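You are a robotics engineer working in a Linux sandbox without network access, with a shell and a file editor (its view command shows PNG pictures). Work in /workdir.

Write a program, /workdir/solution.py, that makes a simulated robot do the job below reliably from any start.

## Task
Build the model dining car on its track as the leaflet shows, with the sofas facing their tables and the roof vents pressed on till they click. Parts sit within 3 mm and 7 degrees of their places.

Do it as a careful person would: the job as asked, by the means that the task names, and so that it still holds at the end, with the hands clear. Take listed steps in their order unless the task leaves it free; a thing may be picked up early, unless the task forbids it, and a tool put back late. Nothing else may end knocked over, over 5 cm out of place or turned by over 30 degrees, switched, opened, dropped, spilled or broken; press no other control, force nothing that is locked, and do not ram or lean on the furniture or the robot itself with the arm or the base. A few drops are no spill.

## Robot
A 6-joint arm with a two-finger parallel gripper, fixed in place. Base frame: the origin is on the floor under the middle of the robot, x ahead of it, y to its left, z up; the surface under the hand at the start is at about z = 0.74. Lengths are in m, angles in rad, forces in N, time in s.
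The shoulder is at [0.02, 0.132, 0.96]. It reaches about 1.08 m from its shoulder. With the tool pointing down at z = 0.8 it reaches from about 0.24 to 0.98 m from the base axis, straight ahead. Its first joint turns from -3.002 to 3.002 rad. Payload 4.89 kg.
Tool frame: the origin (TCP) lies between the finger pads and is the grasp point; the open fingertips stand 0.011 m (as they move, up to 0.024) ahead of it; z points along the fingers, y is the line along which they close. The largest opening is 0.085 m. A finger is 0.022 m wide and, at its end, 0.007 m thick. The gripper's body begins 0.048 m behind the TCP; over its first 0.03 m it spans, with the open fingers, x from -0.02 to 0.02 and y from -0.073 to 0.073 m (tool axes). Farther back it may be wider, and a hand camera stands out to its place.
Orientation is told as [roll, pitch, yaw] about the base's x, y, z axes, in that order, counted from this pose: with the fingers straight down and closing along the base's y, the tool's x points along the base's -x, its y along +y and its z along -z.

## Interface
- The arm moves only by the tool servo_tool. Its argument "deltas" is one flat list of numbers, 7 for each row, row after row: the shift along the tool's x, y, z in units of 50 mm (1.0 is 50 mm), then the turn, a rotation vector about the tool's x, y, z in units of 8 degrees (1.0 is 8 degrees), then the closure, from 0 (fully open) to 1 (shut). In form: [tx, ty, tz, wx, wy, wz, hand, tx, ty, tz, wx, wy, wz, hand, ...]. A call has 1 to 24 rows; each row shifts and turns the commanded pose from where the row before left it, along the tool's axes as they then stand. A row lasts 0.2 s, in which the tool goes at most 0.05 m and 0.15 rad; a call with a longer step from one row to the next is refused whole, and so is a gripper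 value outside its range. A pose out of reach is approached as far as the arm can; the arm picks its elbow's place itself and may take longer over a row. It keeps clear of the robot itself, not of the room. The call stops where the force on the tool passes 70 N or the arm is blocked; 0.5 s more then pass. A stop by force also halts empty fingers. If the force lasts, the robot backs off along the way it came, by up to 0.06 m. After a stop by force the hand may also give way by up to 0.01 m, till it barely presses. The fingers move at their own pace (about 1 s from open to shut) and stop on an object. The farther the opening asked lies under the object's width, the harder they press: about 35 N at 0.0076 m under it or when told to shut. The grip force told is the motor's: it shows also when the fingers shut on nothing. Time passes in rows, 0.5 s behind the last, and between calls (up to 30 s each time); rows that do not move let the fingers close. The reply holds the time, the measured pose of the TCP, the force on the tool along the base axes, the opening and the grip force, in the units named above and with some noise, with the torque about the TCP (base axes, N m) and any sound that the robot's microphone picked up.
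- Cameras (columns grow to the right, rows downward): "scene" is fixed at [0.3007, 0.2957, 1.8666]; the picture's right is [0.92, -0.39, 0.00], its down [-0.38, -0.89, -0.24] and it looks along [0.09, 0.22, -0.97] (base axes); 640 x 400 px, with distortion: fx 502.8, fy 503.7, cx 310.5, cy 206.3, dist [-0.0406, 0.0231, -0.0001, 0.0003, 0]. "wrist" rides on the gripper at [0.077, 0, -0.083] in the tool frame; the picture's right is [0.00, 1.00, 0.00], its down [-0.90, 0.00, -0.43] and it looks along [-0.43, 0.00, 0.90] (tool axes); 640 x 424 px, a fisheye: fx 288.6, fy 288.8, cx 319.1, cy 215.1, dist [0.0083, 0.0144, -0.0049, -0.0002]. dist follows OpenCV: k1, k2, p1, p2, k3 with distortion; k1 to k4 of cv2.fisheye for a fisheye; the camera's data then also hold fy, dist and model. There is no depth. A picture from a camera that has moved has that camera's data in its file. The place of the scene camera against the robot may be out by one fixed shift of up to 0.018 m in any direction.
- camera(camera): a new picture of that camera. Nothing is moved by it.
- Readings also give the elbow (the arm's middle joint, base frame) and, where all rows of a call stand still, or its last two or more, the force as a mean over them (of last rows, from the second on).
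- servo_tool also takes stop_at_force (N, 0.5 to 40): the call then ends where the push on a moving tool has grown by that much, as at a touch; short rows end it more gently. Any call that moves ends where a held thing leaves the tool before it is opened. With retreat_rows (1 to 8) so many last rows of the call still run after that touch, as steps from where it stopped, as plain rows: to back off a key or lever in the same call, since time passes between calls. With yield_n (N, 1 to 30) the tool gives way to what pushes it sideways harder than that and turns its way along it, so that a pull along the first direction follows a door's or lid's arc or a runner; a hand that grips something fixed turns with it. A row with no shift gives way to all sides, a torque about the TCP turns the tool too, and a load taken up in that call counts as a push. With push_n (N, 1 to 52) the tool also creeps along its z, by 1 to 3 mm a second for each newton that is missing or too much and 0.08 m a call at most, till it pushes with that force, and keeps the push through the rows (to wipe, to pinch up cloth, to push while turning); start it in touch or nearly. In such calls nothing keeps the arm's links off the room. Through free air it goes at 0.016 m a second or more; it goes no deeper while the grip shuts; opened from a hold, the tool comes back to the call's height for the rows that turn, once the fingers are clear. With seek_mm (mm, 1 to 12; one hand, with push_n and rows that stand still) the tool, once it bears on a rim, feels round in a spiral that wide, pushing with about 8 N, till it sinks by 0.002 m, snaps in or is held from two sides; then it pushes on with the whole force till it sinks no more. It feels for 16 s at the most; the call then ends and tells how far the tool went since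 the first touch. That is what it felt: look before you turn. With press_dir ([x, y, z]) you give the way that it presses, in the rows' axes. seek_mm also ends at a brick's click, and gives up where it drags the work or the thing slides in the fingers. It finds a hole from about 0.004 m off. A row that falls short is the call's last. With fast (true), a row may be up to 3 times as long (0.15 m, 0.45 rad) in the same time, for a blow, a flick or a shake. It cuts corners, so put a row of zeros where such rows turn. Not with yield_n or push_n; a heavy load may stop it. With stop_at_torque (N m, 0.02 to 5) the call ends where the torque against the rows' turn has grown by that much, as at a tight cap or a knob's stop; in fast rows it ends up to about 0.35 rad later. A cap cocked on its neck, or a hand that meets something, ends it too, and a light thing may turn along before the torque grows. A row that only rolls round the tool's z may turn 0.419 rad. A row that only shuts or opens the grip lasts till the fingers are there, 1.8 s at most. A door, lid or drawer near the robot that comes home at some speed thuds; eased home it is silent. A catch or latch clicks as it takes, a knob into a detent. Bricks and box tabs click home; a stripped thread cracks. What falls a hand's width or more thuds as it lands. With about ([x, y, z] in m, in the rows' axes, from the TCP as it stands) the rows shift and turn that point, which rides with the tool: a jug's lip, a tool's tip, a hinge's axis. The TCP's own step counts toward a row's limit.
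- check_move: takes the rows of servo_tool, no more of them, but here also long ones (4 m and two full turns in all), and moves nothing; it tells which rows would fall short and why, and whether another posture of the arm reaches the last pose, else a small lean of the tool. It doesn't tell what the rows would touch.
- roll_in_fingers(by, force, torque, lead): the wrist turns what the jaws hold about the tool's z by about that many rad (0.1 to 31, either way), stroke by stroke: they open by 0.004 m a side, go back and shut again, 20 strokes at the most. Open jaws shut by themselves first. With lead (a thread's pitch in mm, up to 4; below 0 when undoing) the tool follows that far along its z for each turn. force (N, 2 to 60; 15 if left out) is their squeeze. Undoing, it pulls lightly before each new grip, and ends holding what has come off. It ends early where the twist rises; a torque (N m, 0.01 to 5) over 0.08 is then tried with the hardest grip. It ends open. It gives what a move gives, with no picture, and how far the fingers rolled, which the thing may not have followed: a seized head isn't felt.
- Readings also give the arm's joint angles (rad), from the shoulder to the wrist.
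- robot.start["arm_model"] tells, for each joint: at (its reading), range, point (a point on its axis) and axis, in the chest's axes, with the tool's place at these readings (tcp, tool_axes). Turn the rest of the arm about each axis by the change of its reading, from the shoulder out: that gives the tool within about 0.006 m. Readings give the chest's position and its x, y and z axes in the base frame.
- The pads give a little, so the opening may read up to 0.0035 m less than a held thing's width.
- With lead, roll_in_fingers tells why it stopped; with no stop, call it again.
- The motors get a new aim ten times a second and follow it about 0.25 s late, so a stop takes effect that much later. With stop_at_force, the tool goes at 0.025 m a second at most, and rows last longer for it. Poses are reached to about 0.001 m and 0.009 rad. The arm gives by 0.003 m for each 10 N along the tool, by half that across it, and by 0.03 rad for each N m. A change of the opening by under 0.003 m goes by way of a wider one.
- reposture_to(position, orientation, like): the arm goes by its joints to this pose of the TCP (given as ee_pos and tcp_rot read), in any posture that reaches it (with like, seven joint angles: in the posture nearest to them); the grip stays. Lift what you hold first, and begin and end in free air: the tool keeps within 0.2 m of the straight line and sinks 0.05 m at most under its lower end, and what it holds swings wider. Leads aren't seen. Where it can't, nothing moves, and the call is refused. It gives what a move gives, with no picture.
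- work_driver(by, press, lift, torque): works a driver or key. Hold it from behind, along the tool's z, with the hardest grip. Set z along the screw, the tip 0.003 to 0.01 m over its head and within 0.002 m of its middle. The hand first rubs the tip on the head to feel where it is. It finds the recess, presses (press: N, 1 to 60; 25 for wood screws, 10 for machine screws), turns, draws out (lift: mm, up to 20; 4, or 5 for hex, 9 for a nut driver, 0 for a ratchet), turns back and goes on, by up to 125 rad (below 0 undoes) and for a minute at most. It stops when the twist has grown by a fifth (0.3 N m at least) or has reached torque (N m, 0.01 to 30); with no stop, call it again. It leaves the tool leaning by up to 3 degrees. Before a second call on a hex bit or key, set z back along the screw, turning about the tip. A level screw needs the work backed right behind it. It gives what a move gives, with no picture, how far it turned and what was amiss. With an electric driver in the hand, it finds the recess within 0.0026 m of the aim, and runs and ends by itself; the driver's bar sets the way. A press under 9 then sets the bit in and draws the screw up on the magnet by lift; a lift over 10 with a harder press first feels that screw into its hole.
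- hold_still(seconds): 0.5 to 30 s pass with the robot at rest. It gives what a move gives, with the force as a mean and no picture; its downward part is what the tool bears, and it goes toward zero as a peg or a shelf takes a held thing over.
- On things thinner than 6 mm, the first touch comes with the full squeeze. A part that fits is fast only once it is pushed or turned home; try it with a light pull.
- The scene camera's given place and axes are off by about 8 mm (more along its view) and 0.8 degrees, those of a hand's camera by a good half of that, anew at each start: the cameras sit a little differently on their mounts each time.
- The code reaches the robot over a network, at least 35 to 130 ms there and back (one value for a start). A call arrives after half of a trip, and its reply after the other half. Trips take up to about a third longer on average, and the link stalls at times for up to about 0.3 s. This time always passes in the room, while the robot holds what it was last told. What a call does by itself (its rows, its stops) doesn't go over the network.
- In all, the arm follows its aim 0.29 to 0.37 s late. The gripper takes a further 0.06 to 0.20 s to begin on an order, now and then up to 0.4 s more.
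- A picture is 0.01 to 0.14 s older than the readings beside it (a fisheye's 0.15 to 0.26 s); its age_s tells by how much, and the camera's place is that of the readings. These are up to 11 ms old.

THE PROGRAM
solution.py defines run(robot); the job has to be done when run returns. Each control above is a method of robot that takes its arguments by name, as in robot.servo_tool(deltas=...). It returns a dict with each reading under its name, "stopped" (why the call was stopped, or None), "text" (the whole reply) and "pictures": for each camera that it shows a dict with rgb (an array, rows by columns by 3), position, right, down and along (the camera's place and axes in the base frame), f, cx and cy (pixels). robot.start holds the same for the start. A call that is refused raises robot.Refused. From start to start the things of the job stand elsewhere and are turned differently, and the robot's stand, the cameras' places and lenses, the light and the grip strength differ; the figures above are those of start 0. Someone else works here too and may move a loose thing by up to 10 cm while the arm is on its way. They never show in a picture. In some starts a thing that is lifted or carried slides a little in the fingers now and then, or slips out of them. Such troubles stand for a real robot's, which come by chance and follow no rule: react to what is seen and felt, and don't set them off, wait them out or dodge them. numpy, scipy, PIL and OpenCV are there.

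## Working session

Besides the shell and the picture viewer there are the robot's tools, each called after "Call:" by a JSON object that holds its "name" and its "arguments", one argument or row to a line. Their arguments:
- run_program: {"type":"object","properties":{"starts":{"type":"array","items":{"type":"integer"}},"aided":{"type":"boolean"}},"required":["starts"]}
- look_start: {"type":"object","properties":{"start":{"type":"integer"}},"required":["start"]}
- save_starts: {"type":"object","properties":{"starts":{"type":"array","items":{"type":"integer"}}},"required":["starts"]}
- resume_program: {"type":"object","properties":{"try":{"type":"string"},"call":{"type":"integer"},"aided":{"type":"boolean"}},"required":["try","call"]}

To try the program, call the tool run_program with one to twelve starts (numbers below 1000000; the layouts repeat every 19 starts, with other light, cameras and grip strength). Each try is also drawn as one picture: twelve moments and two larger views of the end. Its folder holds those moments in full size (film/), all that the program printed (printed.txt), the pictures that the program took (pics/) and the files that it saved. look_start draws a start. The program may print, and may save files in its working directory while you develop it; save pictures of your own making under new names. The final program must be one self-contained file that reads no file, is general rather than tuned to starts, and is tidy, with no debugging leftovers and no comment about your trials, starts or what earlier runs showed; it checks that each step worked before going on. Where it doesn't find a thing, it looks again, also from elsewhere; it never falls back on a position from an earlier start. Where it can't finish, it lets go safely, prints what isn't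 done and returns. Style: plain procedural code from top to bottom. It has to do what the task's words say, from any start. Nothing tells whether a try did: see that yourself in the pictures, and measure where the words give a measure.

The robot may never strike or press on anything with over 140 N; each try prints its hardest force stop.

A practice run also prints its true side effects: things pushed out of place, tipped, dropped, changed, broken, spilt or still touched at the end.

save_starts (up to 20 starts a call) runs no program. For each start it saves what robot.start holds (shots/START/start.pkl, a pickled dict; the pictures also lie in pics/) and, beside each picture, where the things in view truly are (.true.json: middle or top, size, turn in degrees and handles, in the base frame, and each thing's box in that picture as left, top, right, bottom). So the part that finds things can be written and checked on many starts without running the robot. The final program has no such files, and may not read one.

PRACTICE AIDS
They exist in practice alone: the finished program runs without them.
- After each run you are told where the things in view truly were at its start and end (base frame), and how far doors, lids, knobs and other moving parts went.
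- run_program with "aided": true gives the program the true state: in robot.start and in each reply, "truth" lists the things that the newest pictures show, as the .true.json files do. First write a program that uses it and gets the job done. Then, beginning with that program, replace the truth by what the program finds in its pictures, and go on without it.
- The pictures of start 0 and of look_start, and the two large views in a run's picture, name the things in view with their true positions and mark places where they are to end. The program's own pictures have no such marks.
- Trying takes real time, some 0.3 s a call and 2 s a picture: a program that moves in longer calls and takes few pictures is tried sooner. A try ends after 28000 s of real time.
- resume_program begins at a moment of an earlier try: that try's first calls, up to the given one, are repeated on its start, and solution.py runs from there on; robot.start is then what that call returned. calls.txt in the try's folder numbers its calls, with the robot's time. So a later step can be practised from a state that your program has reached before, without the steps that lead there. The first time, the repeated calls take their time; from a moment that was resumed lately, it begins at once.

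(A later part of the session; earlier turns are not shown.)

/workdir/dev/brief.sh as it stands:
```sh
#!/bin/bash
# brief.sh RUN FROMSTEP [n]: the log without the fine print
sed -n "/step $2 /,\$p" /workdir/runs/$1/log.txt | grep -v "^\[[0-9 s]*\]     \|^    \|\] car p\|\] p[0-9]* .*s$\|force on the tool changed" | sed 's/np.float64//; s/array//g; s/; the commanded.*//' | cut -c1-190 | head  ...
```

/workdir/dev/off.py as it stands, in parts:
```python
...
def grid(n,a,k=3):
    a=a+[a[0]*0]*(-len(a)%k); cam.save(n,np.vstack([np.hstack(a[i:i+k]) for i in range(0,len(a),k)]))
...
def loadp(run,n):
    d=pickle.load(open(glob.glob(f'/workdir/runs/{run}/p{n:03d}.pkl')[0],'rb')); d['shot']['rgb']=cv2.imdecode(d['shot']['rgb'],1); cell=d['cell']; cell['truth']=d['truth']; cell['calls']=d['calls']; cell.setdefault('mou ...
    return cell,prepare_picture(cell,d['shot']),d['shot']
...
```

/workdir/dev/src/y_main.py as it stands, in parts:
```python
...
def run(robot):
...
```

```bash
cd /workdir/dev; ./brief.sh 024_start36 13 40; echo ------; ./brief.sh 024_start28 13 40; cat t8.py; cat off.py; ls ../runs/024_start36/film
```

```text
[350 753s] ===== step 13 wall (0, -23.55, 53, 0) real 975
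[359 777s] found wall [741.62 515.11 746.53  81.8 ] tilt 0 TRUE d [ 0.4  0.9 -0.3] yaw -98.0 tilt 0
[359 777s] grip of 20 0.1s ('fit', [82.0, 0.0], 4, 15, ([ 0.  ,  0.  , 55.19]), 'cost 0.9', 'stretch 748')
[365 788s] pick p077 gap 3.2 F [-0.11 -0.15  0.2 ] [ 0.16  0.    0.58 -0.   -4.99  0.  ] TRUE d [ 0.4  1.  -0.3] yaw -98.0 tilt 0
[367 795s] TEST DROP wall [705.68 272.21 881.03 147.91] track [-122.85   41.21  140.5 ]
[369 797s] MISHAP wall it slipped out of the fingers (next t16) tool [705.91 272.27 935.7  147.91] line ['insert', 'travel', 'partial', 'set_opening', 'g', 'g', 'follow', 'note_reading', 'no
[384 836s] LOCATE p080-083 50s [705.68 272.41 879.93 147.91] -> (([734.4 , 275.73, 759.66, -22.68]), 'tilt 88', (1.3940432404885192), 'TRUE d [ 1.   1.4 -0.5] yaw 157.0 tilt 91')
[384 836s] found wall [734.4  275.73 759.66 -22.68] tilt 88 TRUE d [ 1.   1.4 -0.5] yaw 157.0 tilt 91
[384 836s] grip of 10 0.0s None
[384 836s] grip of 10 0.1s ('SHIFT', [-23.0, -2.0], 49.6, 60.6, ([ 0.  , 19.64, 24.8 ]), 'cost 2.1', 'stretch 639')
[385 856s]   at [775.21 274.97 974.5  -49.59] [-230.    9.] F [-0.04 -0.03  0.11] gap 61.0 True
[387 863s]   at [745.21 296.17 790.8  157.43] [-23.  -2.] F [ 0.53 -0.13 -0.33] gap 61.0 True
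[389 865s]   at [745.51 296.87 790.9  157.43] [-23.  -2.] F [0.11 0.01 0.01] gap 61.0 True
[390 866s]   at [745.21 298.37 780.5  157.02] [-23.  -2.] F [ 0.12 -0.03  0.05] gap 61.0 True
[391 868s]   at [745.31 298.27 780.8  157.02] [-23.  -2.] F [0.15 0.2  0.15] gap 50.0 True
[391 868s] pick p084 gap 50.0 F [0.15 0.2  0.15] [-0.16  0.    0.68  0.    2.21  0.  ] TRUE d [ 0.2  1.1 -0.5] yaw 157.0 tilt 91
[397 885s] set down [695.23 450.77 762.13 -98.47] tilt 90 track [-301.41   30.8    21.6 ]
[414 923s] LOCATE p087-090 41s [695.23 450.77 762.13 -98.47] -> (([695.05, 450.31, 762.  , -98.28]), 'tilt 90', (1.4778607478092034), 'TRUE d [ 0.5  1.1 -0. ] yaw -98.0 tilt 90')
[414 923s] found wall [695.05 450.31 762.   -98.28] tilt 90 TRUE d [ 0.5  1.1 -0. ] yaw -98.0 tilt 90
[414 923s] grip of 10 0.0s ('SCOOP', [82.0, -0.0], 4, 27, ([ 0.  ,  0.  , 60.79]), 'cost 2.2', 'stretch 546')
[415 940s]   at [693.91 432.57 974.9  -37.16] [-217.    8.] F [ 0.14 -0.11  0.04] gap 26.5 True
[416 944s]   at [630.61 457.97 788.9  -98.01] [82.  0.] F [ 0.17  0.41 -0.25] gap 26.5 True
[417 946s]   at [631.21 458.87 789.2  -98.01] [82.  0.] F [-0.02  0.15 -0.18] gap 26.5 True
[419 947s]   at [630.81 460.07 790.5  -98.53] [81.  0.] F [ 0.44  0.12 -0.14] gap 26.5 True
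[420 950s]   at [645.61 458.67 776.3  -98.53] [81.  0.] F [ 0.21 -0.03  0.06] gap 26.5 True
[421 951s]   at [645.21 458.77 775.3  -98.53] [82. -0.] F [ 0.02 -0.04  0.15] gap 26.5 True
[422 952s]   at [645.21 458.77 775.3  -98.53] [82. -0.] F [-0.14  0.06  0.01] gap 26.5 True
[423 953s]   at [645.71 457.57 776.1  -98.47] [81.  0.] F [-0.25 -0.13 -0.27] gap 26.5 True
[424 955s]   at [651.21 458.07 804.8  -98.47] [81.  0.] F [ 0.24 -0.05  0.13] gap 4.1 True
[425 956s]   at [651.21 458.07 804.8  -98.47] [81.  0.] F [ 0.    0.09 -0.69] gap 4.1 True
[425 956s] pick p091 gap 4.1 F [ 0.    0.09 -0.69] [ 0.91  0.    1.02 -0.    0.13  0.  ] TRUE d [ 6.3  0.7 18. ] yaw -99.0 tilt 45
[429 969s] in hand p092 [ 0.    0.01  0.   -0.   -0.01 -0.39] gap 4.1  TRUE d [-0.47  0.23  2.72] tilt 0
[431 976s] MISHAP wall it did not come to bear on the ends (next t18) tool [681.91 148.67 898.5   90.91] line ['insert', 'insert', 'g', 'level_wall']
[436 990s] set down [742.95 514.67 748.89  81.7 ] tilt 0 track [-365.3    78.55    8.36]
[469 1097s] LOCATE p095-104 142s [742.95 514.67 748.89  81.7 ] -> (([741.86, 513.44, 745.63,  81.75]), 'tilt 5', (1.3224510940272929), 'TRUE d [0.2 0.2 0.7] yaw 82.0 tilt 5')
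[469 1097s] found wall [741.86 513.44 745.63  81.75] tilt 5 TRUE d [0.2 0.2 0.7] yaw 82.0 tilt 5
[469 1097s] grip of 20 0.1s ('fit', [82.0, -0.0], 4, 15, ([ 0.  ,  0.  , 55.19]), 'cost 0.9', 'stretch 730')
[476 1122s] pick p105 gap 3.5 F [-0.22  0.12 -0.13] [ 0.27  0.    0.33  0.   -1.08  0.  ] TRUE d [0.7 0.2 0.7] yaw 82.0 tilt 4
[480 1133s] in hand p106 [-0.    0.11  0.   -0.02 -0.47  0.57] gap 3.5  TRUE d [ 0.44 -0.02 -0.62] tilt 0
[482 1140s] MISHAP wall it did not come to bear on the ends (next t19) tool [681.91 148.57 892.1   90.39] line ['insert', 'insert', 'g', 'level_wall']
------
[412 857s] ===== step 13 wall (0, -23.55, 53, 0) real 1075
[422 882s] found wall [298.29 764.19 746.42 137.17] tilt 0 TRUE d [ 0.7 -0.2 -0.2] yaw -43.0 tilt 0
[422 882s] grip of 20 0.1s ('fit', [-223.0, -0.0], 4, 15, ([ 0.  ,  0.  , 55.19]), 'cost 1.3', 'stretch 694')
[429 895s] pick p085 gap 3.6 F [-0.19 -0.02 -0.02] [ 0.12  0.    0.08 -0.   -5.    0.  ] TRUE d [ 0.7 -0.2 -0.2] yaw -43.0 tilt 0
[431 902s] TEST DROP wall [ 398.68  557.29  879.72 -164.19] track [-111.84   60.64  139.3 ]
[433 905s] MISHAP wall it slipped out of the fingers (next t18) tool [ 399.48  557.69  935.1  -164.3 ] line ['insert', 'travel', 'partial', 'set_opening', 'g', 'g', 'follow', 'note_reading',
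[450 946s] LOCATE p088-091 49s [ 399.48  557.69  879.82 -164.3 ] -> (([385.52, 543.53, 761.72, -12.24]), 'tilt 92', (1.3743323792202438), 'TRUE d [ 0.3  0.2 -0.7] yaw 168.0 tilt 93')
[450 946s] found wall [385.52 543.53 761.72 -12.24] tilt 92 TRUE d [ 0.3  0.2 -0.7] yaw 168.0 tilt 93
[450 946s] grip of 10 0.0s None
[450 946s] grip of 10 0.4s ('SHIFT', [-12.0, -2.0], 49.6, 60.6, ([-56.  ,  19.64,  24.8 ]), 'cost 15.0', 'stretch 581')
[451 961s]   at [423.68 563.59 976.   -15.39] [-195.    9.] F [0.1 0.1 0.1] gap 60.5 True
[453 969s]   at [446.88 554.69 788.8  167.68] [-12.  -2.] F [ 0.12  0.11 -0.06] gap 60.5 True
[454 971s]   at [447.58 556.99 789.1  167.68] [-12.  -2.] F [-0.41  0.2  -0.47] gap 60.5 True
[456 972s]   at [447.38 557.79 790.2  167.68] [-12.  -2.] F [ 0.25 -0.01  0.04] gap 60.5 True
[457 974s]   at [447.38 557.99 779.6  167.68] [-12.  -2.] F [-0.01 -0.05 -0.2 ] gap 60.5 True
[458 975s]   at [447.38 557.89 778.5  167.68] [-12.  -2.] F [-0.18  0.18 -0.24] gap 60.5 True
[459 977s]   at [446.28 557.99 777.2  167.68] [-12.  -2.] F [0.33 0.01 0.26] gap 60.5 True
[460 978s]   at [446.28 558.09 777.3  167.68] [-12.  -2.] F [ 0.31  0.16 -0.14] gap 60.5 True
[461 979s]   at [447.38 557.49 777.1  167.68] [-12.  -2.] F [-0.33 -0.19  0.34] gap 60.5 True
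[462 981s]   at [447.28 557.59 777.2  167.68] [-12.  -2.] F [0.01 0.17 0.36] gap 49.8 True
[462 981s] pick p092 gap 49.8 F [0.01 0.17 0.36] [ 0.3   0.   -0.91  0.   -3.58  0.  ] TRUE d [-0.3 -0.4 -0.7] yaw 168.0 tilt 93
[467 999s] set down [324.99 689.17 762.93 -43.18] tilt 90 track [-257.23  101.67   22.51]
[484 1037s] LOCATE p095-098 56s [324.99 689.17 762.93 -43.18] -> (([325.28, 689.08, 761.9 , 137.03]), 'tilt 90', (1.5265344836570587), 'TRUE d [-0.4 -0.9  0.1] yaw -43.0 tilt 90')
[484 1037s] found wall [325.28 689.08 761.9  137.03] tilt 90 TRUE d [-0.4 -0.9  0.1] yaw -43.0 tilt 90
[484 1037s] grip of 10 0.2s ('SCOOP', [-43.0, 0.0], 4, 27, ([ 0.  ,  0.  , 60.79]), 'cost 5.0', 'stretch 458')
[485 1052s]   at [338.68 666.29 975.    -5.59] [-186.    9.] F [-0.1   0.32 -0.19] gap 27.5 True
[487 1062s]   at [282.18 642.29 790.2  137.14] [-43.  -0.] F [ 0.15  0.14 -0.01] gap 27.5 True
[489 1064s]   at [282.28 642.39 790.3  137.2 ] [-43.  -0.] F [-0.04  0.21 -0.14] gap 27.5 True
[490 1066s]   at [290.48 651.89 775.1  137.2 ] [-43.  -0.] F [ 0.26  0.14 -0.18] gap 27.5 True
[491 1067s]   at [291.48 652.09 775.2  137.2 ] [-43.  -0.] F [0.12 0.16 0.12] gap 27.5 True
[492 1069s]   at [296.48 656.49 803.6  136.68] [-43.  -0.] F [-0.09 -0.18 -0.09] gap 4.2 True
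[493 1070s]   at [296.48 656.49 803.5  136.68] [-43.  -0.] F [-0.06  0.08 -0.28] gap 4.2 True
[493 1070s] pick p099 gap 4.2 F [-0.06  0.08 -0.28] [ 0.8   0.   -0.52  0.    3.25  0.  ] TRUE d [ 5.3  4.2 16.1] yaw -43.0 tilt 45
[498 1084s] in hand p100 [-0.01  0.36  0.   -0.29 -0.01  0.29] gap 4.2  TRUE d [-0.18  0.27  1.37] tilt 0
[500 1090s] MISHAP wall it did not come to bear on the ends (next t20) tool [446.18 449.19 896.9  -45.01] line ['insert', 'insert', 'g', 'level_wall']
[505 1104s] set down [265.31 727.83 747.42 137.26] tilt 0 track [-326.76   86.75    6.99]
[523 1143s] LOCATE p103-106 70s [265.31 727.83 747.42 137.26] -> (([264.91, 728.55, 745.84, 137.15]), 'tilt 0', (1.330351369129235), 'TRUE d [ 0.2 -0.5  0.4] yaw 137.0 tilt 0')
[523 1143s] found wall [264.91 728.55 745.84 137.15] tilt 0 TRUE d [ 0.2 -0.5  0.4] yaw 137.0 tilt 0
[523 1143s] grip of 20 0.1s ('fit', [-223.0, -0.0], 4, 15, ([ 0.  ,  0.  , 55.19]), 'cost 1.3', 'stretch 649')
[530 1168s] pick p107 gap 3.8 F [ 0.16 -0.15  0.23] [-0.4   0.   -0.23  0.   -3.48  0.  ] TRUE d [ 0.4 -0.3  0.4] yaw 137.0 tilt 0
exec(open('/workdir/dev/off.py').read())
def crop(run,n,centre,half,size=400):
    cell,pic,_=loadp(run,n); u=project(cell,pic,np.array([centre],float))[0]; d=np.linalg.norm(camera_pose(cell,pic)[:3,3]-centre); z=size/2/(half*288/d)
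    M=np.array([[z,0,size/2-z*u[0]],[0,z,size/2-z*u[1]]])
    return cv2.warpAffine((255*(pic['image']/255.)**.7).astype(np.uint8),M,(size,size),flags=cv2.INTER_CUBIC)
if __name__=='__main__':
    ims=[crop('020_start2',n,(369,586,755),50) for n in (39,40,41,43)]+[crop('020_start2',n,(231,458,750),40) for n in (46,47,48,53)]
    ims+=[crop('020_start18',n,(278,832,762),170) for n in (95,96,97,98)]
    grid('/tmp/a.png',ims,4)
# offline helpers: loads the program's source into this namespace
import sys,time,glob,pickle,json; sys.path.insert(0,'/workdir/dev')
for _f in sorted(glob.glob('/workdir/dev/src/[a-y]*.py')): exec(compile(open(_f).read(),_f,'exec'))
import cam
np.set_printoptions(precision=2,suppress=True,linewidth=200)
FIX0=rigid((.12,.29,-6.45),(-2.4e-3,-6.37e-3,3.44e-3))
def toolof(r):
    t=at(*np.array(r['ee_pos'])*1000); t[:3,:3]=Rotation.from_euler('xyz',r['tcp_rot']).as_matrix()@np.diag([-1,1,-1]); return t
MOUNT=rigid((77,0,-83),np.array([-348.6,-348.8,1543.8])/1000)
def newcell(r,fix=np.eye(4),gap=85): return {'mount':MOUNT,'held':None,'tool':toolof(r),'gap':gap,'camera fix':fix,'table':740.,'things':[],'table tone':np.array([-.2,-.35,4.4])}
COL=np.array([(0,0,0),(0,110,0),(70,70,70),(150,150,150),(255,255,255),(230,190,130),(120,60,20),(0,60,255),(200,0,255),(255,230,0),(255,0,0)],np.uint8)
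def draw(cell,pic,things,z=1,im=None,col=(0,255,255)):
    if im is None: im=cv2.resize((255*(pic['image']/255.)**.65).astype(np.uint8),None,fx=z,fy=z,interpolation=cv2.INTER_CUBIC)
    for t in things:
        p,_,_=visible_edges(SHAPES[t['kind']]['solids'],apply(inverse(t['pose']),camera_pose(cell,pic)[:3,3]))
        for u in (project(cell,pic,apply(t['pose'],p))+.5)*z-.5: cv2.circle(im,(int(u[0]*16),int(u[1]*16)),8+2*z,col,-1,cv2.LINE_AA,4)
    return im
def grid(n,a,k=3):
    a=a+[a[0]*0]*(-len(a)%k); cam.save(n,np.vstack([np.hstack(a[i:i+k]) for i in range(0,len(a),k)]))
def xya(p): return np.array([p[0,3],p[1,3],p[2,3],np.degrees(heading(p[:3,0]))])
KIND={'bogie':'bogie','carriage floor':'floor','model sofa':'sofa','model table':'table','model counter':'counter','carriage end':'end','window wall':'wall','carriage roof':'roof','roof vent':'vent'}
def loadp(run,n):
    d=pickle.load(open(glob.glob(f'/workdir/runs/{run}/p{n:03d}.pkl')[0],'rb')); d['shot']['rgb']=cv2.imdecode(d['shot']['rgb'],1); cell=d['cell']; cell['truth']=d['truth']; cell['calls']=d['calls']; cell.setdefault('mount',MOUNT)
    return cell,prepare_picture(cell,d['shot']),d['shot']
def v6(p): return np.r_[p[:3,3],turn_of(p)*1000]
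def errdraw(cell,pic,thing,pose=None,z=3,box=None,size=600):
    pose=thing['pose'] if pose is None else pose
    e=find_edges(cell,pic,thing,pose,1.5); r,_=edge_errors(cell,e,pose,pose); uv=project(cell,pic,apply(pose,e['points']))
    ctr=(uv.min(0)+uv.max(0))/2 if box is None else np.array(box)
    if z is None: z=size/(np.ptp(uv,axis=0).max()+24)
    M=np.array([[z,0,size/2-z*ctr[0]],[0,z,size/2-z*ctr[1]]])
    im=cv2.warpAffine((255*(pic['image']/255.)**.6).astype(np.uint8),M,(size,size),flags=cv2.INTER_CUBIC)
    for u,x,w in zip(uv,r,e['weights']):
        p=M@[*u,1]; cv2.circle(im,(int(p[0]*16),int(p[1]*16)),20,(0,0,255) if w<0.1 else (0,255,255) if abs(x)<0.4 else (255,0,0),-1,cv2.LINE_AA,4)
    return im
00_0s.png
01_67s.png
02_130s.png
03_232s.png
04_363s.png
05_562s.png
06_812s.png
07_1005s.png
08_1246s.png
09_1622s.png
10_2011s.png
11_2386s.png
```

```bash
cd /workdir/dev; cat > /tmp/v.py <<'P'
exec(open('/workdir/dev/off.py').read())
def raw(run,n):
    c,p,_=loadp(run,n); im=(255*(p['image']/255.)**.65).astype(np.uint8); cv2.putText(im,f'{run[4:]} p{n}',(10,20),0,.6,(255,255,0),2); return im
if __name__=='__main__':
    grid('/tmp/a.png',[raw(sys.argv[1],int(n)) for n in sys.argv[2:]],3)
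P
python /tmp/v.py 024_start36 78 79 80 81 84 85 86 87 88; sed -n '/TEST DROP wall/,/set down/p' ../runs/024_start36/log.txt | cut -c1-220
```

```text
[367 795s] TEST DROP wall [705.68 272.21 881.03 147.91] track [-122.85   41.21  140.5 ]
[369 797s] MISHAP wall it slipped out of the fingers (next t16) tool [705.91 272.27 935.7  147.91] line ['insert', 'travel', 'partial', 'set_opening', 'g', 'g', 'follow', 'note_reading', 'note_reading']
[372 804s] car p078 floor [-0.22 -0.25 -1.09] end [0.24 0.07 2.38]
[375 812s] car p079 floor [0.05 0.02 1.73] end [-0.16 -0.31  1.27]
[384 836s] p083 [775. 275. 974. -50.] 0.7s
[384 836s] p083 [775. 275. 974. -50.] 1.0s
[384 836s] p083 [775. 275. 974. -50.] 1.1s
[384 836s] LOCATE p080-083 50s [705.68 272.41 879.93 147.91] -> (array([734.4 , 275.73, 759.66, -22.68]), 'tilt 88', np.float64(1.3940432404885192), 'TRUE d [ 1.   1.4 -0.5] yaw 157.0 tilt 91')
[384 836s] found wall [734.4  275.73 759.66 -22.68] tilt 88 TRUE d [ 1.   1.4 -0.5] yaw 157.0 tilt 91
[384 836s] grip of 10 0.0s None
[384 836s] grip of 10 0.1s ('SHIFT', [-23.0, -2.0], 49.6, 60.6, array([ 0.  , 19.64, 24.8 ]), 'cost 2.1', 'stretch 639')
[385 856s]   at [775.21 274.97 974.5  -49.59] [-230.    9.] F [-0.04 -0.03  0.11] gap 61.0 True
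[387 863s]   at [745.21 296.17 790.8  157.43] [-23.  -2.] F [ 0.53 -0.13 -0.33] gap 61.0 True
[389 865s]   at [745.51 296.87 790.9  157.43] [-23.  -2.] F [0.11 0.01 0.01] gap 61.0 True
[390 866s]   at [745.21 298.37 780.5  157.02] [-23.  -2.] F [ 0.12 -0.03  0.05] gap 61.0 True
[391 868s]   at [745.31 298.27 780.8  157.02] [-23.  -2.] F [0.15 0.2  0.15] gap 50.0 True
[391 868s] pick p084 gap 50.0 F [0.15 0.2  0.15] [-0.16  0.    0.68  0.    2.21  0.  ] TRUE d [ 0.2  1.1 -0.5] yaw 157.0 tilt 91
[395 882s] STOPPED stopped in row 18: the force on the tool changed by as much as was asked; the commanded pose now lies on the row's line, as far along as the tool got [0.1, 0.1, 0.3]
[397 885s] set down [695.23 450.77 762.13 -98.47] tilt 90 track [-301.41   30.8    21.6 ]
```

View /tmp/a.png

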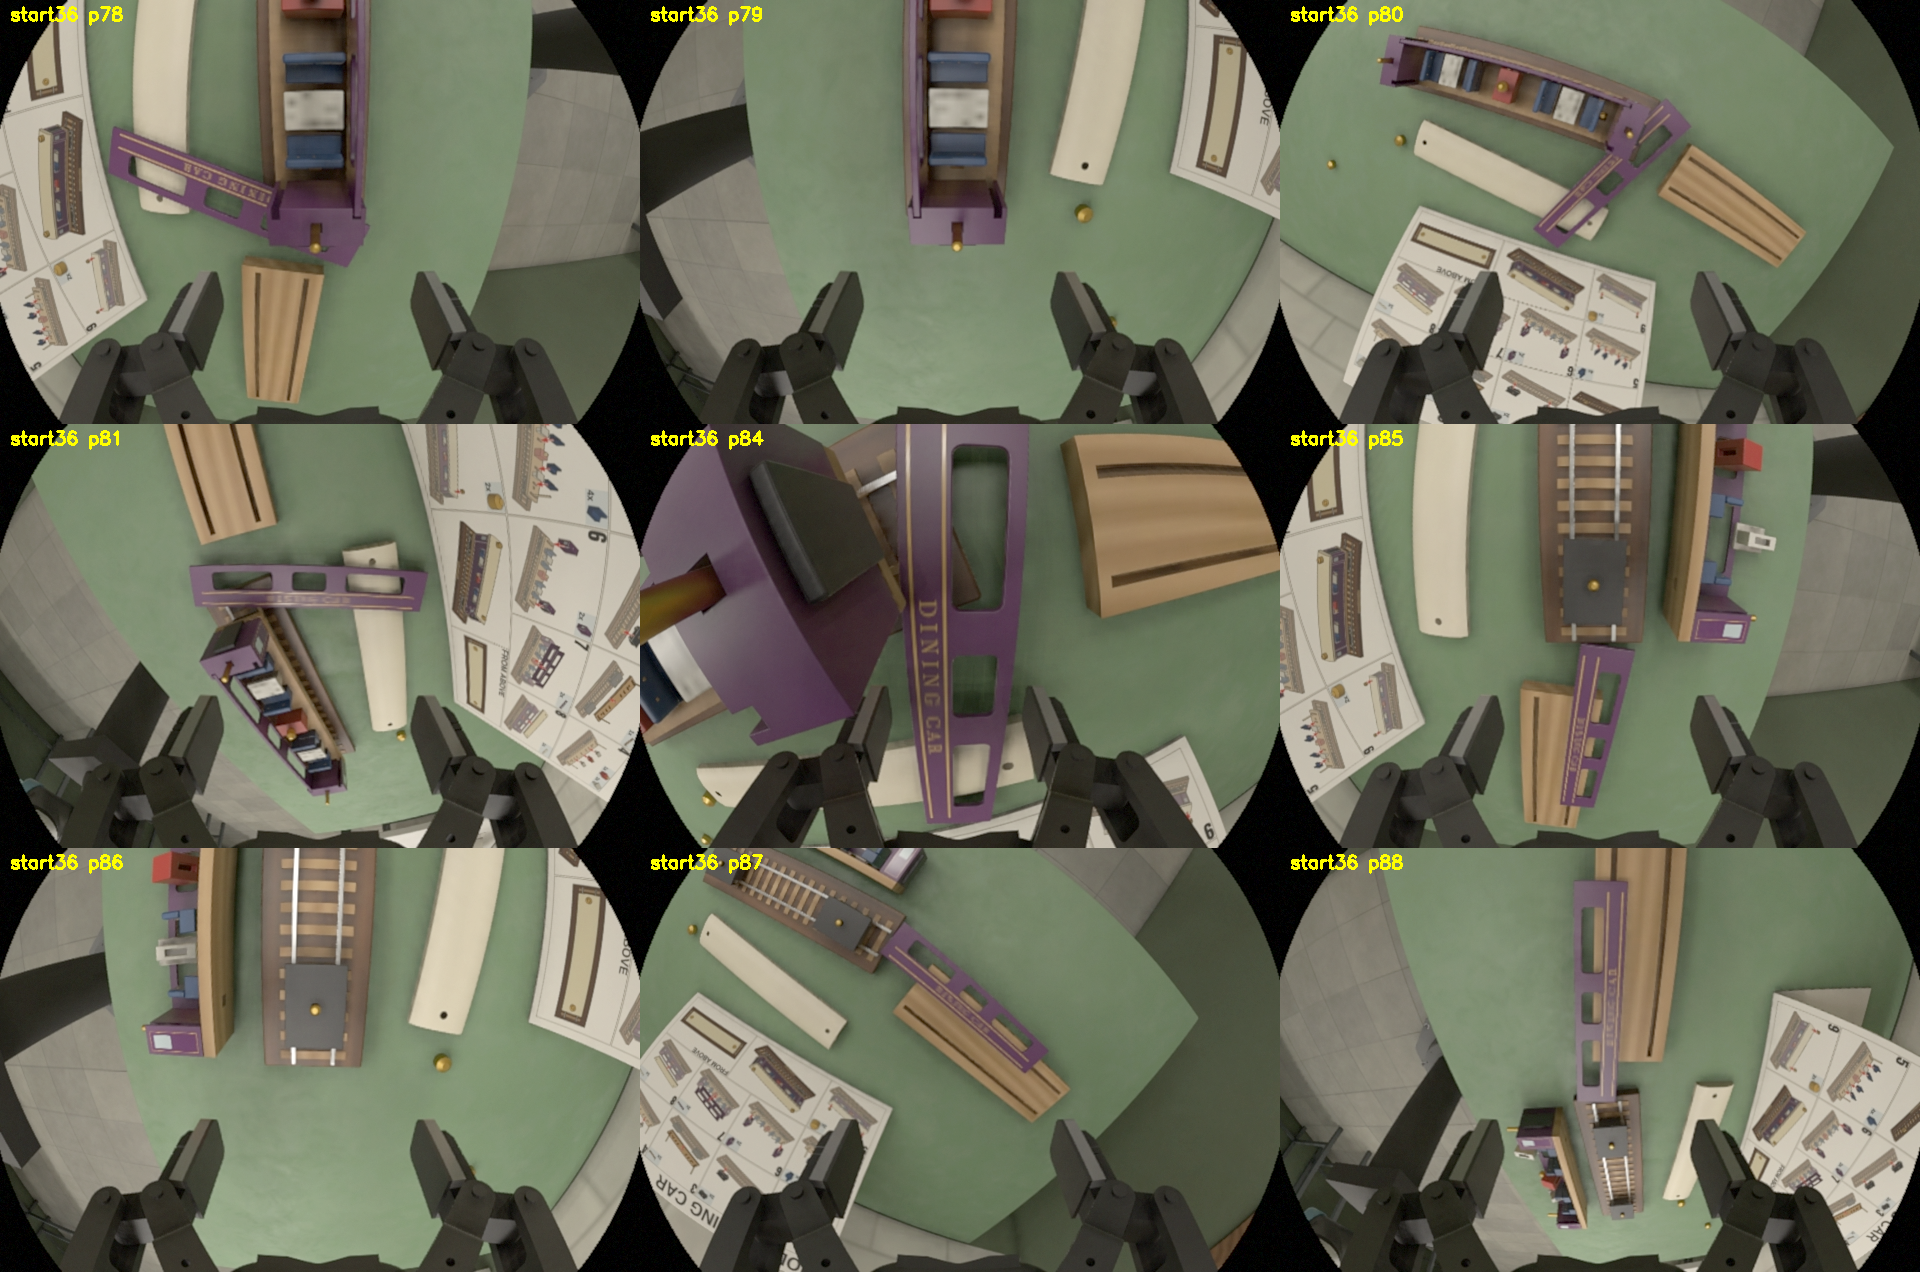

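```bash
cd /workdir/dev; for s in 19 37 29; do echo "------ $s"; ./brief.sh 024_start$s 13 200 | grep -v "  at \[" | sed -n '/TEST DROP/,$p' | head -24; done
```

```text
------ 19
[396 924s] TEST DROP wall [413.18 578.   857.14 -44.9 ] track [-115.99   36.28  117.3 ]
[397 926s] SOUND thud
[398 927s] MISHAP wall it slipped out of the fingers (next t19) tool [412.87 578.8  911.7  -44.9 ] line ['insert', 'travel', 'partial', 'set_opening', 'g', 'g', 'follow', 'note_reading', 'no
[420 1001s] LOCATE p093-099 108s [413.11 578.02 857.04 -44.9 ] -> (([411.67, 578.75, 759.24, -44.48]), 'tilt 0', (1.0575997916449345), 'TRUE d [-0.7 -3.8 -3. ] yaw -45.0 tilt 4')
[420 1001s] found wall [411.67 578.75 759.24 -44.48] tilt 0 TRUE d [-0.7 -3.8 -3. ] yaw -45.0 tilt 4
[420 1001s] grip of 20 0.4s None
[420 1001s] grip of 10 0.1s None
[420 1001s] way out [43.3 25.   0. ]
[426 1039s] DRAGGED wall [411.67 578.75 759.24 -44.48] -> [454.97 603.75 759.24 -44.48] 27s
[441 1076s] LOCATE p102-105 66s [454.97 603.75 759.24 -44.48] -> None
[456 1144s] LOCATE p106-112 74s [398.99 399.6  739.84 -44.95] -> None
[471 1202s] LOCATE p113-119 135s [589.74 590.68 739.84 -44.95] -> None
[487 1274s] LOCATE p120-126 159s [172.45 710.54 739.84 -44.95] -> None
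[497 1314s] LOCATE p127-130 37s [710.3  173.59 739.84 -44.95] -> None
[509 1347s] LOCATE p131-134 44s [398.59 866.29 739.84 -44.95] -> None
[521 1385s] LOCATE p135-138 36s [865.68 399.99 739.84 -44.95] -> None
[522 1389s] fix [ 3.56  0.56  8.75 -5.19 -2.52  5.03] [-0.43  0.5   0.  ] [ 76.75   0.01 -83.09] table 739.84 real 1862
------ 37
[375 867s] TEST DROP wall [ 374.14  663.21  879.27 -163.1 ] track [-104.25   68.91  138.6 ]
[377 869s] MISHAP wall it slipped out of the fingers (next t19) tool [ 374.11  663.36  934.6  -163.1 ] line ['insert', 'travel', 'partial', 'set_opening', 'g', 'g', 'follow', 'note_reading',
[399 941s] LOCATE p091-097 112s [ 373.99  663.55  879.27 -163.1 ] -> None
[415 1009s] LOCATE p098-104 116s [328.21 470.1  740.67 -45.06] -> None
[437 1111s] LOCATE p105-114 169s [519.33 660.81 740.67 -45.06] -> None
[460 1217s] LOCATE p115-124 222s [102.27 781.48 740.67 -45.06] -> None
[477 1292s] LOCATE p125-131 78s [639.09 243.49 740.67 -45.06] -> None
[503 1391s] LOCATE p132-141 120s [328.72 936.79 740.67 -45.06] -> None
[521 1460s] LOCATE p142-148 84s [794.9  469.59 740.67 -45.06] -> None
[522 1464s] fix [ 3.58  1.01 -3.82  0.51 -1.86  0.94] [-0.59 -0.44  0.  ] [ 76.82   0.05 -83.29] table 740.67 real 2016
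------ 29
[366 774s] TEST DROP wall [338.05 507.41 856.32 -43.69] track [-120.31   32.1   115.7 ]
[367 776s] SOUND thud
[368 777s] MISHAP wall it slipped out of the fingers (next t16) tool [337.74 507.42 911.3  -43.87] line ['insert', 'travel', 'partial', 'set_opening', 'g', 'g', 'follow', 'note_reading', 'no
[391 858s] LOCATE p082-088 124s [337.83 507.17 856.02 -43.87] -> (([335.02, 510.59, 751.23, -46.14]), 'tilt 96', (1.3096593714506177), 'TRUE d [0.2 0.3 4.2] yaw -46.0 tilt 115')
[391 858s] found wall [335.02 510.59 751.23 -46.14] tilt 96 TRUE d [0.2 0.3 4.2] yaw -46.0 tilt 115
[391 858s] grip of 10 0.0s None
[391 858s] grip of 10 0.4s None
[391 858s] way out [-7.07 -7.07  0.  ]
[397 897s] DRAGGED wall [335.02 510.59 751.23 -46.14] -> [327.95 503.52 751.23 -46.14] 40s
[420 968s] LOCATE p091-097 100s [327.95 503.52 751.23 -46.14] -> (([333.93, 508.38, 742.7 , -44.75]), 'tilt 90', (1.2010617874611766), 'TRUE d [-0.4  0.  10.3] yaw -45.0 tilt 117')
[420 968s] found wall [333.93 508.38 742.7  -44.75] tilt 90 TRUE d [-0.4  0.  10.3] yaw -45.0 tilt 117
[420 968s] grip of 10 0.0s None
[420 968s] grip of 10 0.6s None
[420 968s] way out [-10.   0.   0.]
[425 999s] DRAGGED wall [333.93 508.38 742.7  -44.75] -> [323.93 508.38 742.7  -44.75] 41s
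[441 1041s] LOCATE p100-103 65s [323.93 508.38 742.7  -44.75] -> (([338.26, 518.19, 757.77, -37.34]), 'tilt 90', (1.3875978420194117), 'TRUE d [-0.3  0.1  0.4] yaw -37.0 tilt 91')
[441 1041s] found wall [338.26 518.19 757.77 -37.34] tilt 90 TRUE d [-0.3  0.1  0.4] yaw -37.0 tilt 91
[441 1041s] grip of 10 0.0s None
[441 1041s] grip of 10 0.7s None
[441 1041s] way out [ 77.27 -20.71   0.  ]
[446 1073s] DRAGGED wall [338.26 518.19 757.77 -37.34] -> [415.53 497.48 757.77 -37.34] 37s
[468 1142s] p112 [446. 485. 976. -21.] 1.2s +roof(455,513,135|1.61) -roof(442,514,134|1.54)
[468 1142s] LOCATE p106-112 116s [415.53 497.48 757.77 -37.34] -> (([379.33, 509.73, 742.7 , -35.31]), 'tilt 90', (1.2313344822217644), 'TRUE d [-1.7 -3.   9.3] yaw -36.0 tilt 77')
[468 1142s] found wall [379.33 509.73 742.7  -35.31] tilt 90 TRUE d [-1.7 -3.   9.3] yaw -36.0 tilt 77
```

```bash
cd /workdir/dev; cat > /tmp/v2.py <<'P'
exec(open('/workdir/dev/off.py').read())
def raw(run,n):
    c,p,_=loadp(run,n); im=(255*(p['image']/255.)**.65).astype(np.uint8); cv2.putText(im,f'{run[4:]} p{n}',(10,20),0,.6,(255,255,0),2); return im
if __name__=='__main__':
    grid('/tmp/a.png',[raw(sys.argv[1]+'_start'+a.split(':')[0],int(a.split(':')[1])) for a in sys.argv[2:]],3)
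P
python /tmp/v2.py 024 19:94 19:95 19:96 37:92 37:93 37:94 29:83 29:84 29:85;  for s in 33 22 24 21; do echo "------ $s"; ./brief.sh 024_start$s 13 200 | grep -v "  at \[\|grip of.*None" | sed -n '/TEST DROP/,$p' | head -14; done
```

```text
------ 33
[360 762s] TEST DROP wall [370.32 538.21 855.01 -45.41] track [-118.83   27.6   114.3 ]
[362 764s] MISHAP wall it slipped out of the fingers (next t16) tool [368.83 538.34 910.   -45.41] line ['insert', 'travel', 'partial', 'set_opening', 'g', 'g', 'follow', 'note_reading', 'no
[378 804s] LOCATE p082-085 69s [369.12 538.21 854.81 -45.41] -> (([378.93, 545.96, 762.19, 133.07]), 'tilt 90', (1.3960490507652663), 'TRUE d [ 0.9  0.1 -2.2] yaw -47.0 tilt 90')
[378 804s] found wall [378.93 545.96 762.19 133.07] tilt 90 TRUE d [ 0.9  0.1 -2.2] yaw -47.0 tilt 90
[378 804s] way out [28.28 28.28  0.  ]
[384 843s] DRAGGED wall [378.93 545.96 762.19 133.07] -> [407.22 574.25 762.19 133.07] 35s
[400 885s] LOCATE p088-091 41s [407.22 574.25 762.19 133.07] -> (([389.29, 553.52, 754.81, -46.72]), 'tilt 88', (1.3369164381912517), 'TRUE d [-0.4  0.5 -2.5] yaw -46.0 tilt 90')
[400 885s] found wall [389.29 553.52 754.81 -46.72] tilt 88 TRUE d [-0.4  0.5 -2.5] yaw -46.0 tilt 90
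[400 885s] way out [ 7.07 -7.07  0.  ]
[405 915s] DRAGGED wall [389.29 553.52 754.81 -46.72] -> [396.36 546.45 754.81 -46.72] 22s
[421 953s] LOCATE p094-097 49s [396.36 546.45 754.81 -46.72] -> (([393.64, 549.68, 753.9 , -46.61]), 'tilt 88', (1.343256585698903), 'TRUE d [ 0.3  0.3 -1.6] yaw -46.0 tilt 90')
[421 953s] found wall [393.64 549.68 753.9  -46.61] tilt 88 TRUE d [ 0.3  0.3 -1.6] yaw -46.0 tilt 90
[421 953s] way out [ 7.07 -7.07  0.  ]
[427 982s] DRAGGED wall [393.64 549.68 753.9  -46.61] -> [400.71 542.61 753.9  -46.61] 18s
------ 22
[507 1176s] TEST DROP wall [740.87 246.06 880.56 151.52] track [-96.09  75.03 139.7 ]
[508 1177s] SOUND thud
[509 1178s] MISHAP wall it slipped out of the fingers (next t22) tool [740.56 246.2  936.1  151.58] line ['insert', 'travel', 'partial', 'set_opening', 'g', 'g', 'follow', 'note_reading', 'n
[524 1217s] LOCATE p109-112 76s [740.85 246.11 880.66 151.58] -> (([748.04, 283.88, 752.12, 124.68]), 'tilt 65', (1.328417082504321), 'TRUE d [-1.1  0.7 -4.4] yaw 125.0 tilt 73')
[524 1217s] found wall [748.04 283.88 752.12 124.68] tilt 65 TRUE d [-1.1  0.7 -4.4] yaw 125.0 tilt 73
[524 1217s] grip of 10 0.4s ('SHIFT', [-233.0, -5.0], 49.6, 56.6, ([-28.  ,  19.64,  24.8 ]), 'cost 13.6', 'stretch 557')
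[528 1236s] MISHAP wall it could not be taken (next t23) tool [770.66 268.7  791.9  -55.21] line ['g', 'g', 'pick_up']
[544 1274s] LOCATE p116-119 85s [748.04 283.88 752.12 124.68] -> (([747.85, 283.88, 752.04, -55.31]), 'tilt 65', (1.358217752010642), 'TRUE d [-1.   0.7 -4.3] yaw 125.0 tilt 73')
[544 1274s] found wall [747.85 283.88 752.04 -55.31] tilt 65 TRUE d [-1.   0.7 -4.3] yaw 125.0 tilt 73
[544 1274s] grip of 10 1.0s ('SHIFT', [-233.0, -5.0], 49.6, 56.6, ([-28.  ,  19.64,  24.8 ]), 'cost 13.9', 'stretch 557')
[548 1297s] MISHAP wall it could not be taken (next t24) tool [769.96 268.9  792.8  -55.32] line ['g', 'g', 'pick_up']
[564 1336s] LOCATE p123-126 89s [747.85 283.88 752.04 124.69] -> (([747.89, 283.81, 752.  , 124.68]), 'tilt 65', (1.3374641647266916), 'TRUE d [-1.   0.7 -4.3] yaw 125.0 tilt 73')
[564 1336s] found wall [747.89 283.81 752.   124.68] tilt 65 TRUE d [-1.   0.7 -4.3] yaw 125.0 tilt 73
[564 1336s] grip of 10 0.8s ('SHIFT', [-233.0, -5.0], 49.6, 56.6, ([-28.  ,  19.64,  24.8 ]), 'cost 13.6', 'stretch 557')
------ 24
[422 938s] TEST DROP wall [ 365.55  665.23  878.17 -163.04] track [-112.67   63.69  137.7 ]
[424 941s] MISHAP wall it slipped out of the fingers (next t19) tool [ 365.59  665.37  933.8  -163.04] line ['insert', 'travel', 'partial', 'set_opening', 'g', 'g', 'follow', 'note_reading',
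[447 1013s] LOCATE p093-099 96s [ 365.42  665.43  878.47 -163.04] -> (([ 385.63,  694.84,  755.07, -162.  ]), 'tilt 82', (1.3333049189703294), 'TRUE d [-0.4  0.7 -2.6] yaw -162.0 tilt 86')
[447 1013s] found wall [ 385.63  694.84  755.07 -162.  ] tilt 82 TRUE d [-0.4  0.7 -2.6] yaw -162.0 tilt 86
[447 1013s] grip of 10 0.2s ('SHIFT', [17.0, -6.0], 49.6, 60.6, ([ 0.  , 19.64, 24.8 ]), 'cost 3.1', 'stretch 667')
[456 1044s] MISHAP wall it could not be taken (next t20) tool [ 382.49  715.17  789.8  -161.89] line ['g', 'g', 'pick_up']
[472 1083s] LOCATE p103-106 43s [ 386.18  694.72  755.07 -161.89] -> (([ 382.81,  699.17,  753.23, -164.84]), 'tilt 78', (1.4011713340248713), 'TRUE d [-0.9  0.3 -2.5] yaw -165.0 tilt 82')
[472 1083s] found wall [ 382.81  699.17  753.23 -164.84] tilt 78 TRUE d [-0.9  0.3 -2.5] yaw -165.0 tilt 82
[472 1083s] grip of 10 0.1s ('SHIFT', [14.0, -5.0], 49.6, 60.6, ([ 0.  , 19.64, 24.8 ]), 'cost 0.9', 'stretch 650')
[479 1110s] STOPPED stopped in row 1: the held thing left the tool
[482 1115s] MISHAP wall it could not be taken (next t21) tool [ 381.19  716.57  790.6  -164.82] line ['g', 'g', 'pick_up']
[497 1153s] LOCATE p110-113 77s [ 383.11  698.52  753.23 -164.74] -> (([380.31, 701.48, 752.77,  10.09]), 'tilt 73', (1.421307479611706), 'TRUE d [-0.7  1.1 -4.1] yaw -170.0 tilt 81')
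[497 1153s] found wall [380.31 701.48 752.77  10.09] tilt 73 TRUE d [-0.7  1.1 -4.1] yaw -170.0 tilt 81
[497 1153s] grip of 10 0.5s ('SHIFT', [-171.0, 5.0], 49.6, 60.6, ([ 0.  , 19.64, 24.8 ]), 'cost 2.4', 'stretch 630')
------ 21
[416 864s] TEST DROP wall [387.24 514.66 868.19 -44.09] track [-90.55  22.94 128.2 ]
[418 866s] MISHAP wall it slipped out of the fingers (next t17) tool [387.61 514.57 923.9  -44.09] line ['insert', 'travel', 'partial', 'set_opening', 'g', 'g', 'follow', 'note_reading', 'no
[436 908s] LOCATE p086-089 54s [387.14 514.86 868.29 -44.09] -> (([461.07, 590.93, 761.46, 132.29]), 'tilt 90', (1.4100396501478143), 'TRUE d [ 0.3 -0.2 -1.5] yaw -48.0 tilt 90')
[436 908s] found wall [461.07 590.93 761.46 132.29] tilt 90 TRUE d [ 0.3 -0.2 -1.5] yaw -48.0 tilt 90
[436 908s] grip of 10 0.2s ('SHIFT', [-228.0, 0.0], 49.6, 60.6, ([ 0.  , 19.64, 24.8 ]), 'cost 1.5', 'stretch 580')
[445 936s] MISHAP wall it could not be taken (next t18) tool [443.01 573.47 792.9  -47.42] line ['g', 'g', 'pick_up']
[461 974s] LOCATE p093-096 41s [461.48 591.02 761.46 -47.43] -> (([483.28, 612.54, 761.46, 132.81]), 'tilt 90', (1.3235031609756822), 'TRUE d [-0.1  0.3 -1.5] yaw -47.0 tilt 90')
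[461 974s] found wall [483.28 612.54 761.46 132.81] tilt 90 TRUE d [-0.1  0.3 -1.5] yaw -47.0 tilt 90
[461 974s] grip of 10 0.2s ('SHIFT', [-227.0, 0.0], 49.6, 60.6, ([ 0.  , 19.64, 24.8 ]), 'cost 1.5', 'stretch 611')
[469 1000s] MISHAP wall it could not be taken (next t19) tool [464.31 594.27 791.4  -47.07] line ['g', 'g', 'pick_up']
[485 1039s] LOCATE p100-103 64s [483.49 612.53 761.46 -47.11] -> (([510.56, 642.78, 741.66, -44.08]), 'tilt 60', (1.4661250443329974), 'TRUE d [ 0.4  0.6 -1.1] yaw -44.0 tilt 60')
[485 1039s] found wall [510.56 642.78 741.66 -44.08] tilt 60 TRUE d [ 0.4  0.6 -1.1] yaw -44.0 tilt 60
[485 1039s] way out [ 0. 30.  0.]
[491 1069s] DRAGGED wall [510.56 642.78 741.66 -44.08] -> [510.56 672.78 741.66 -44.08] 24s
```

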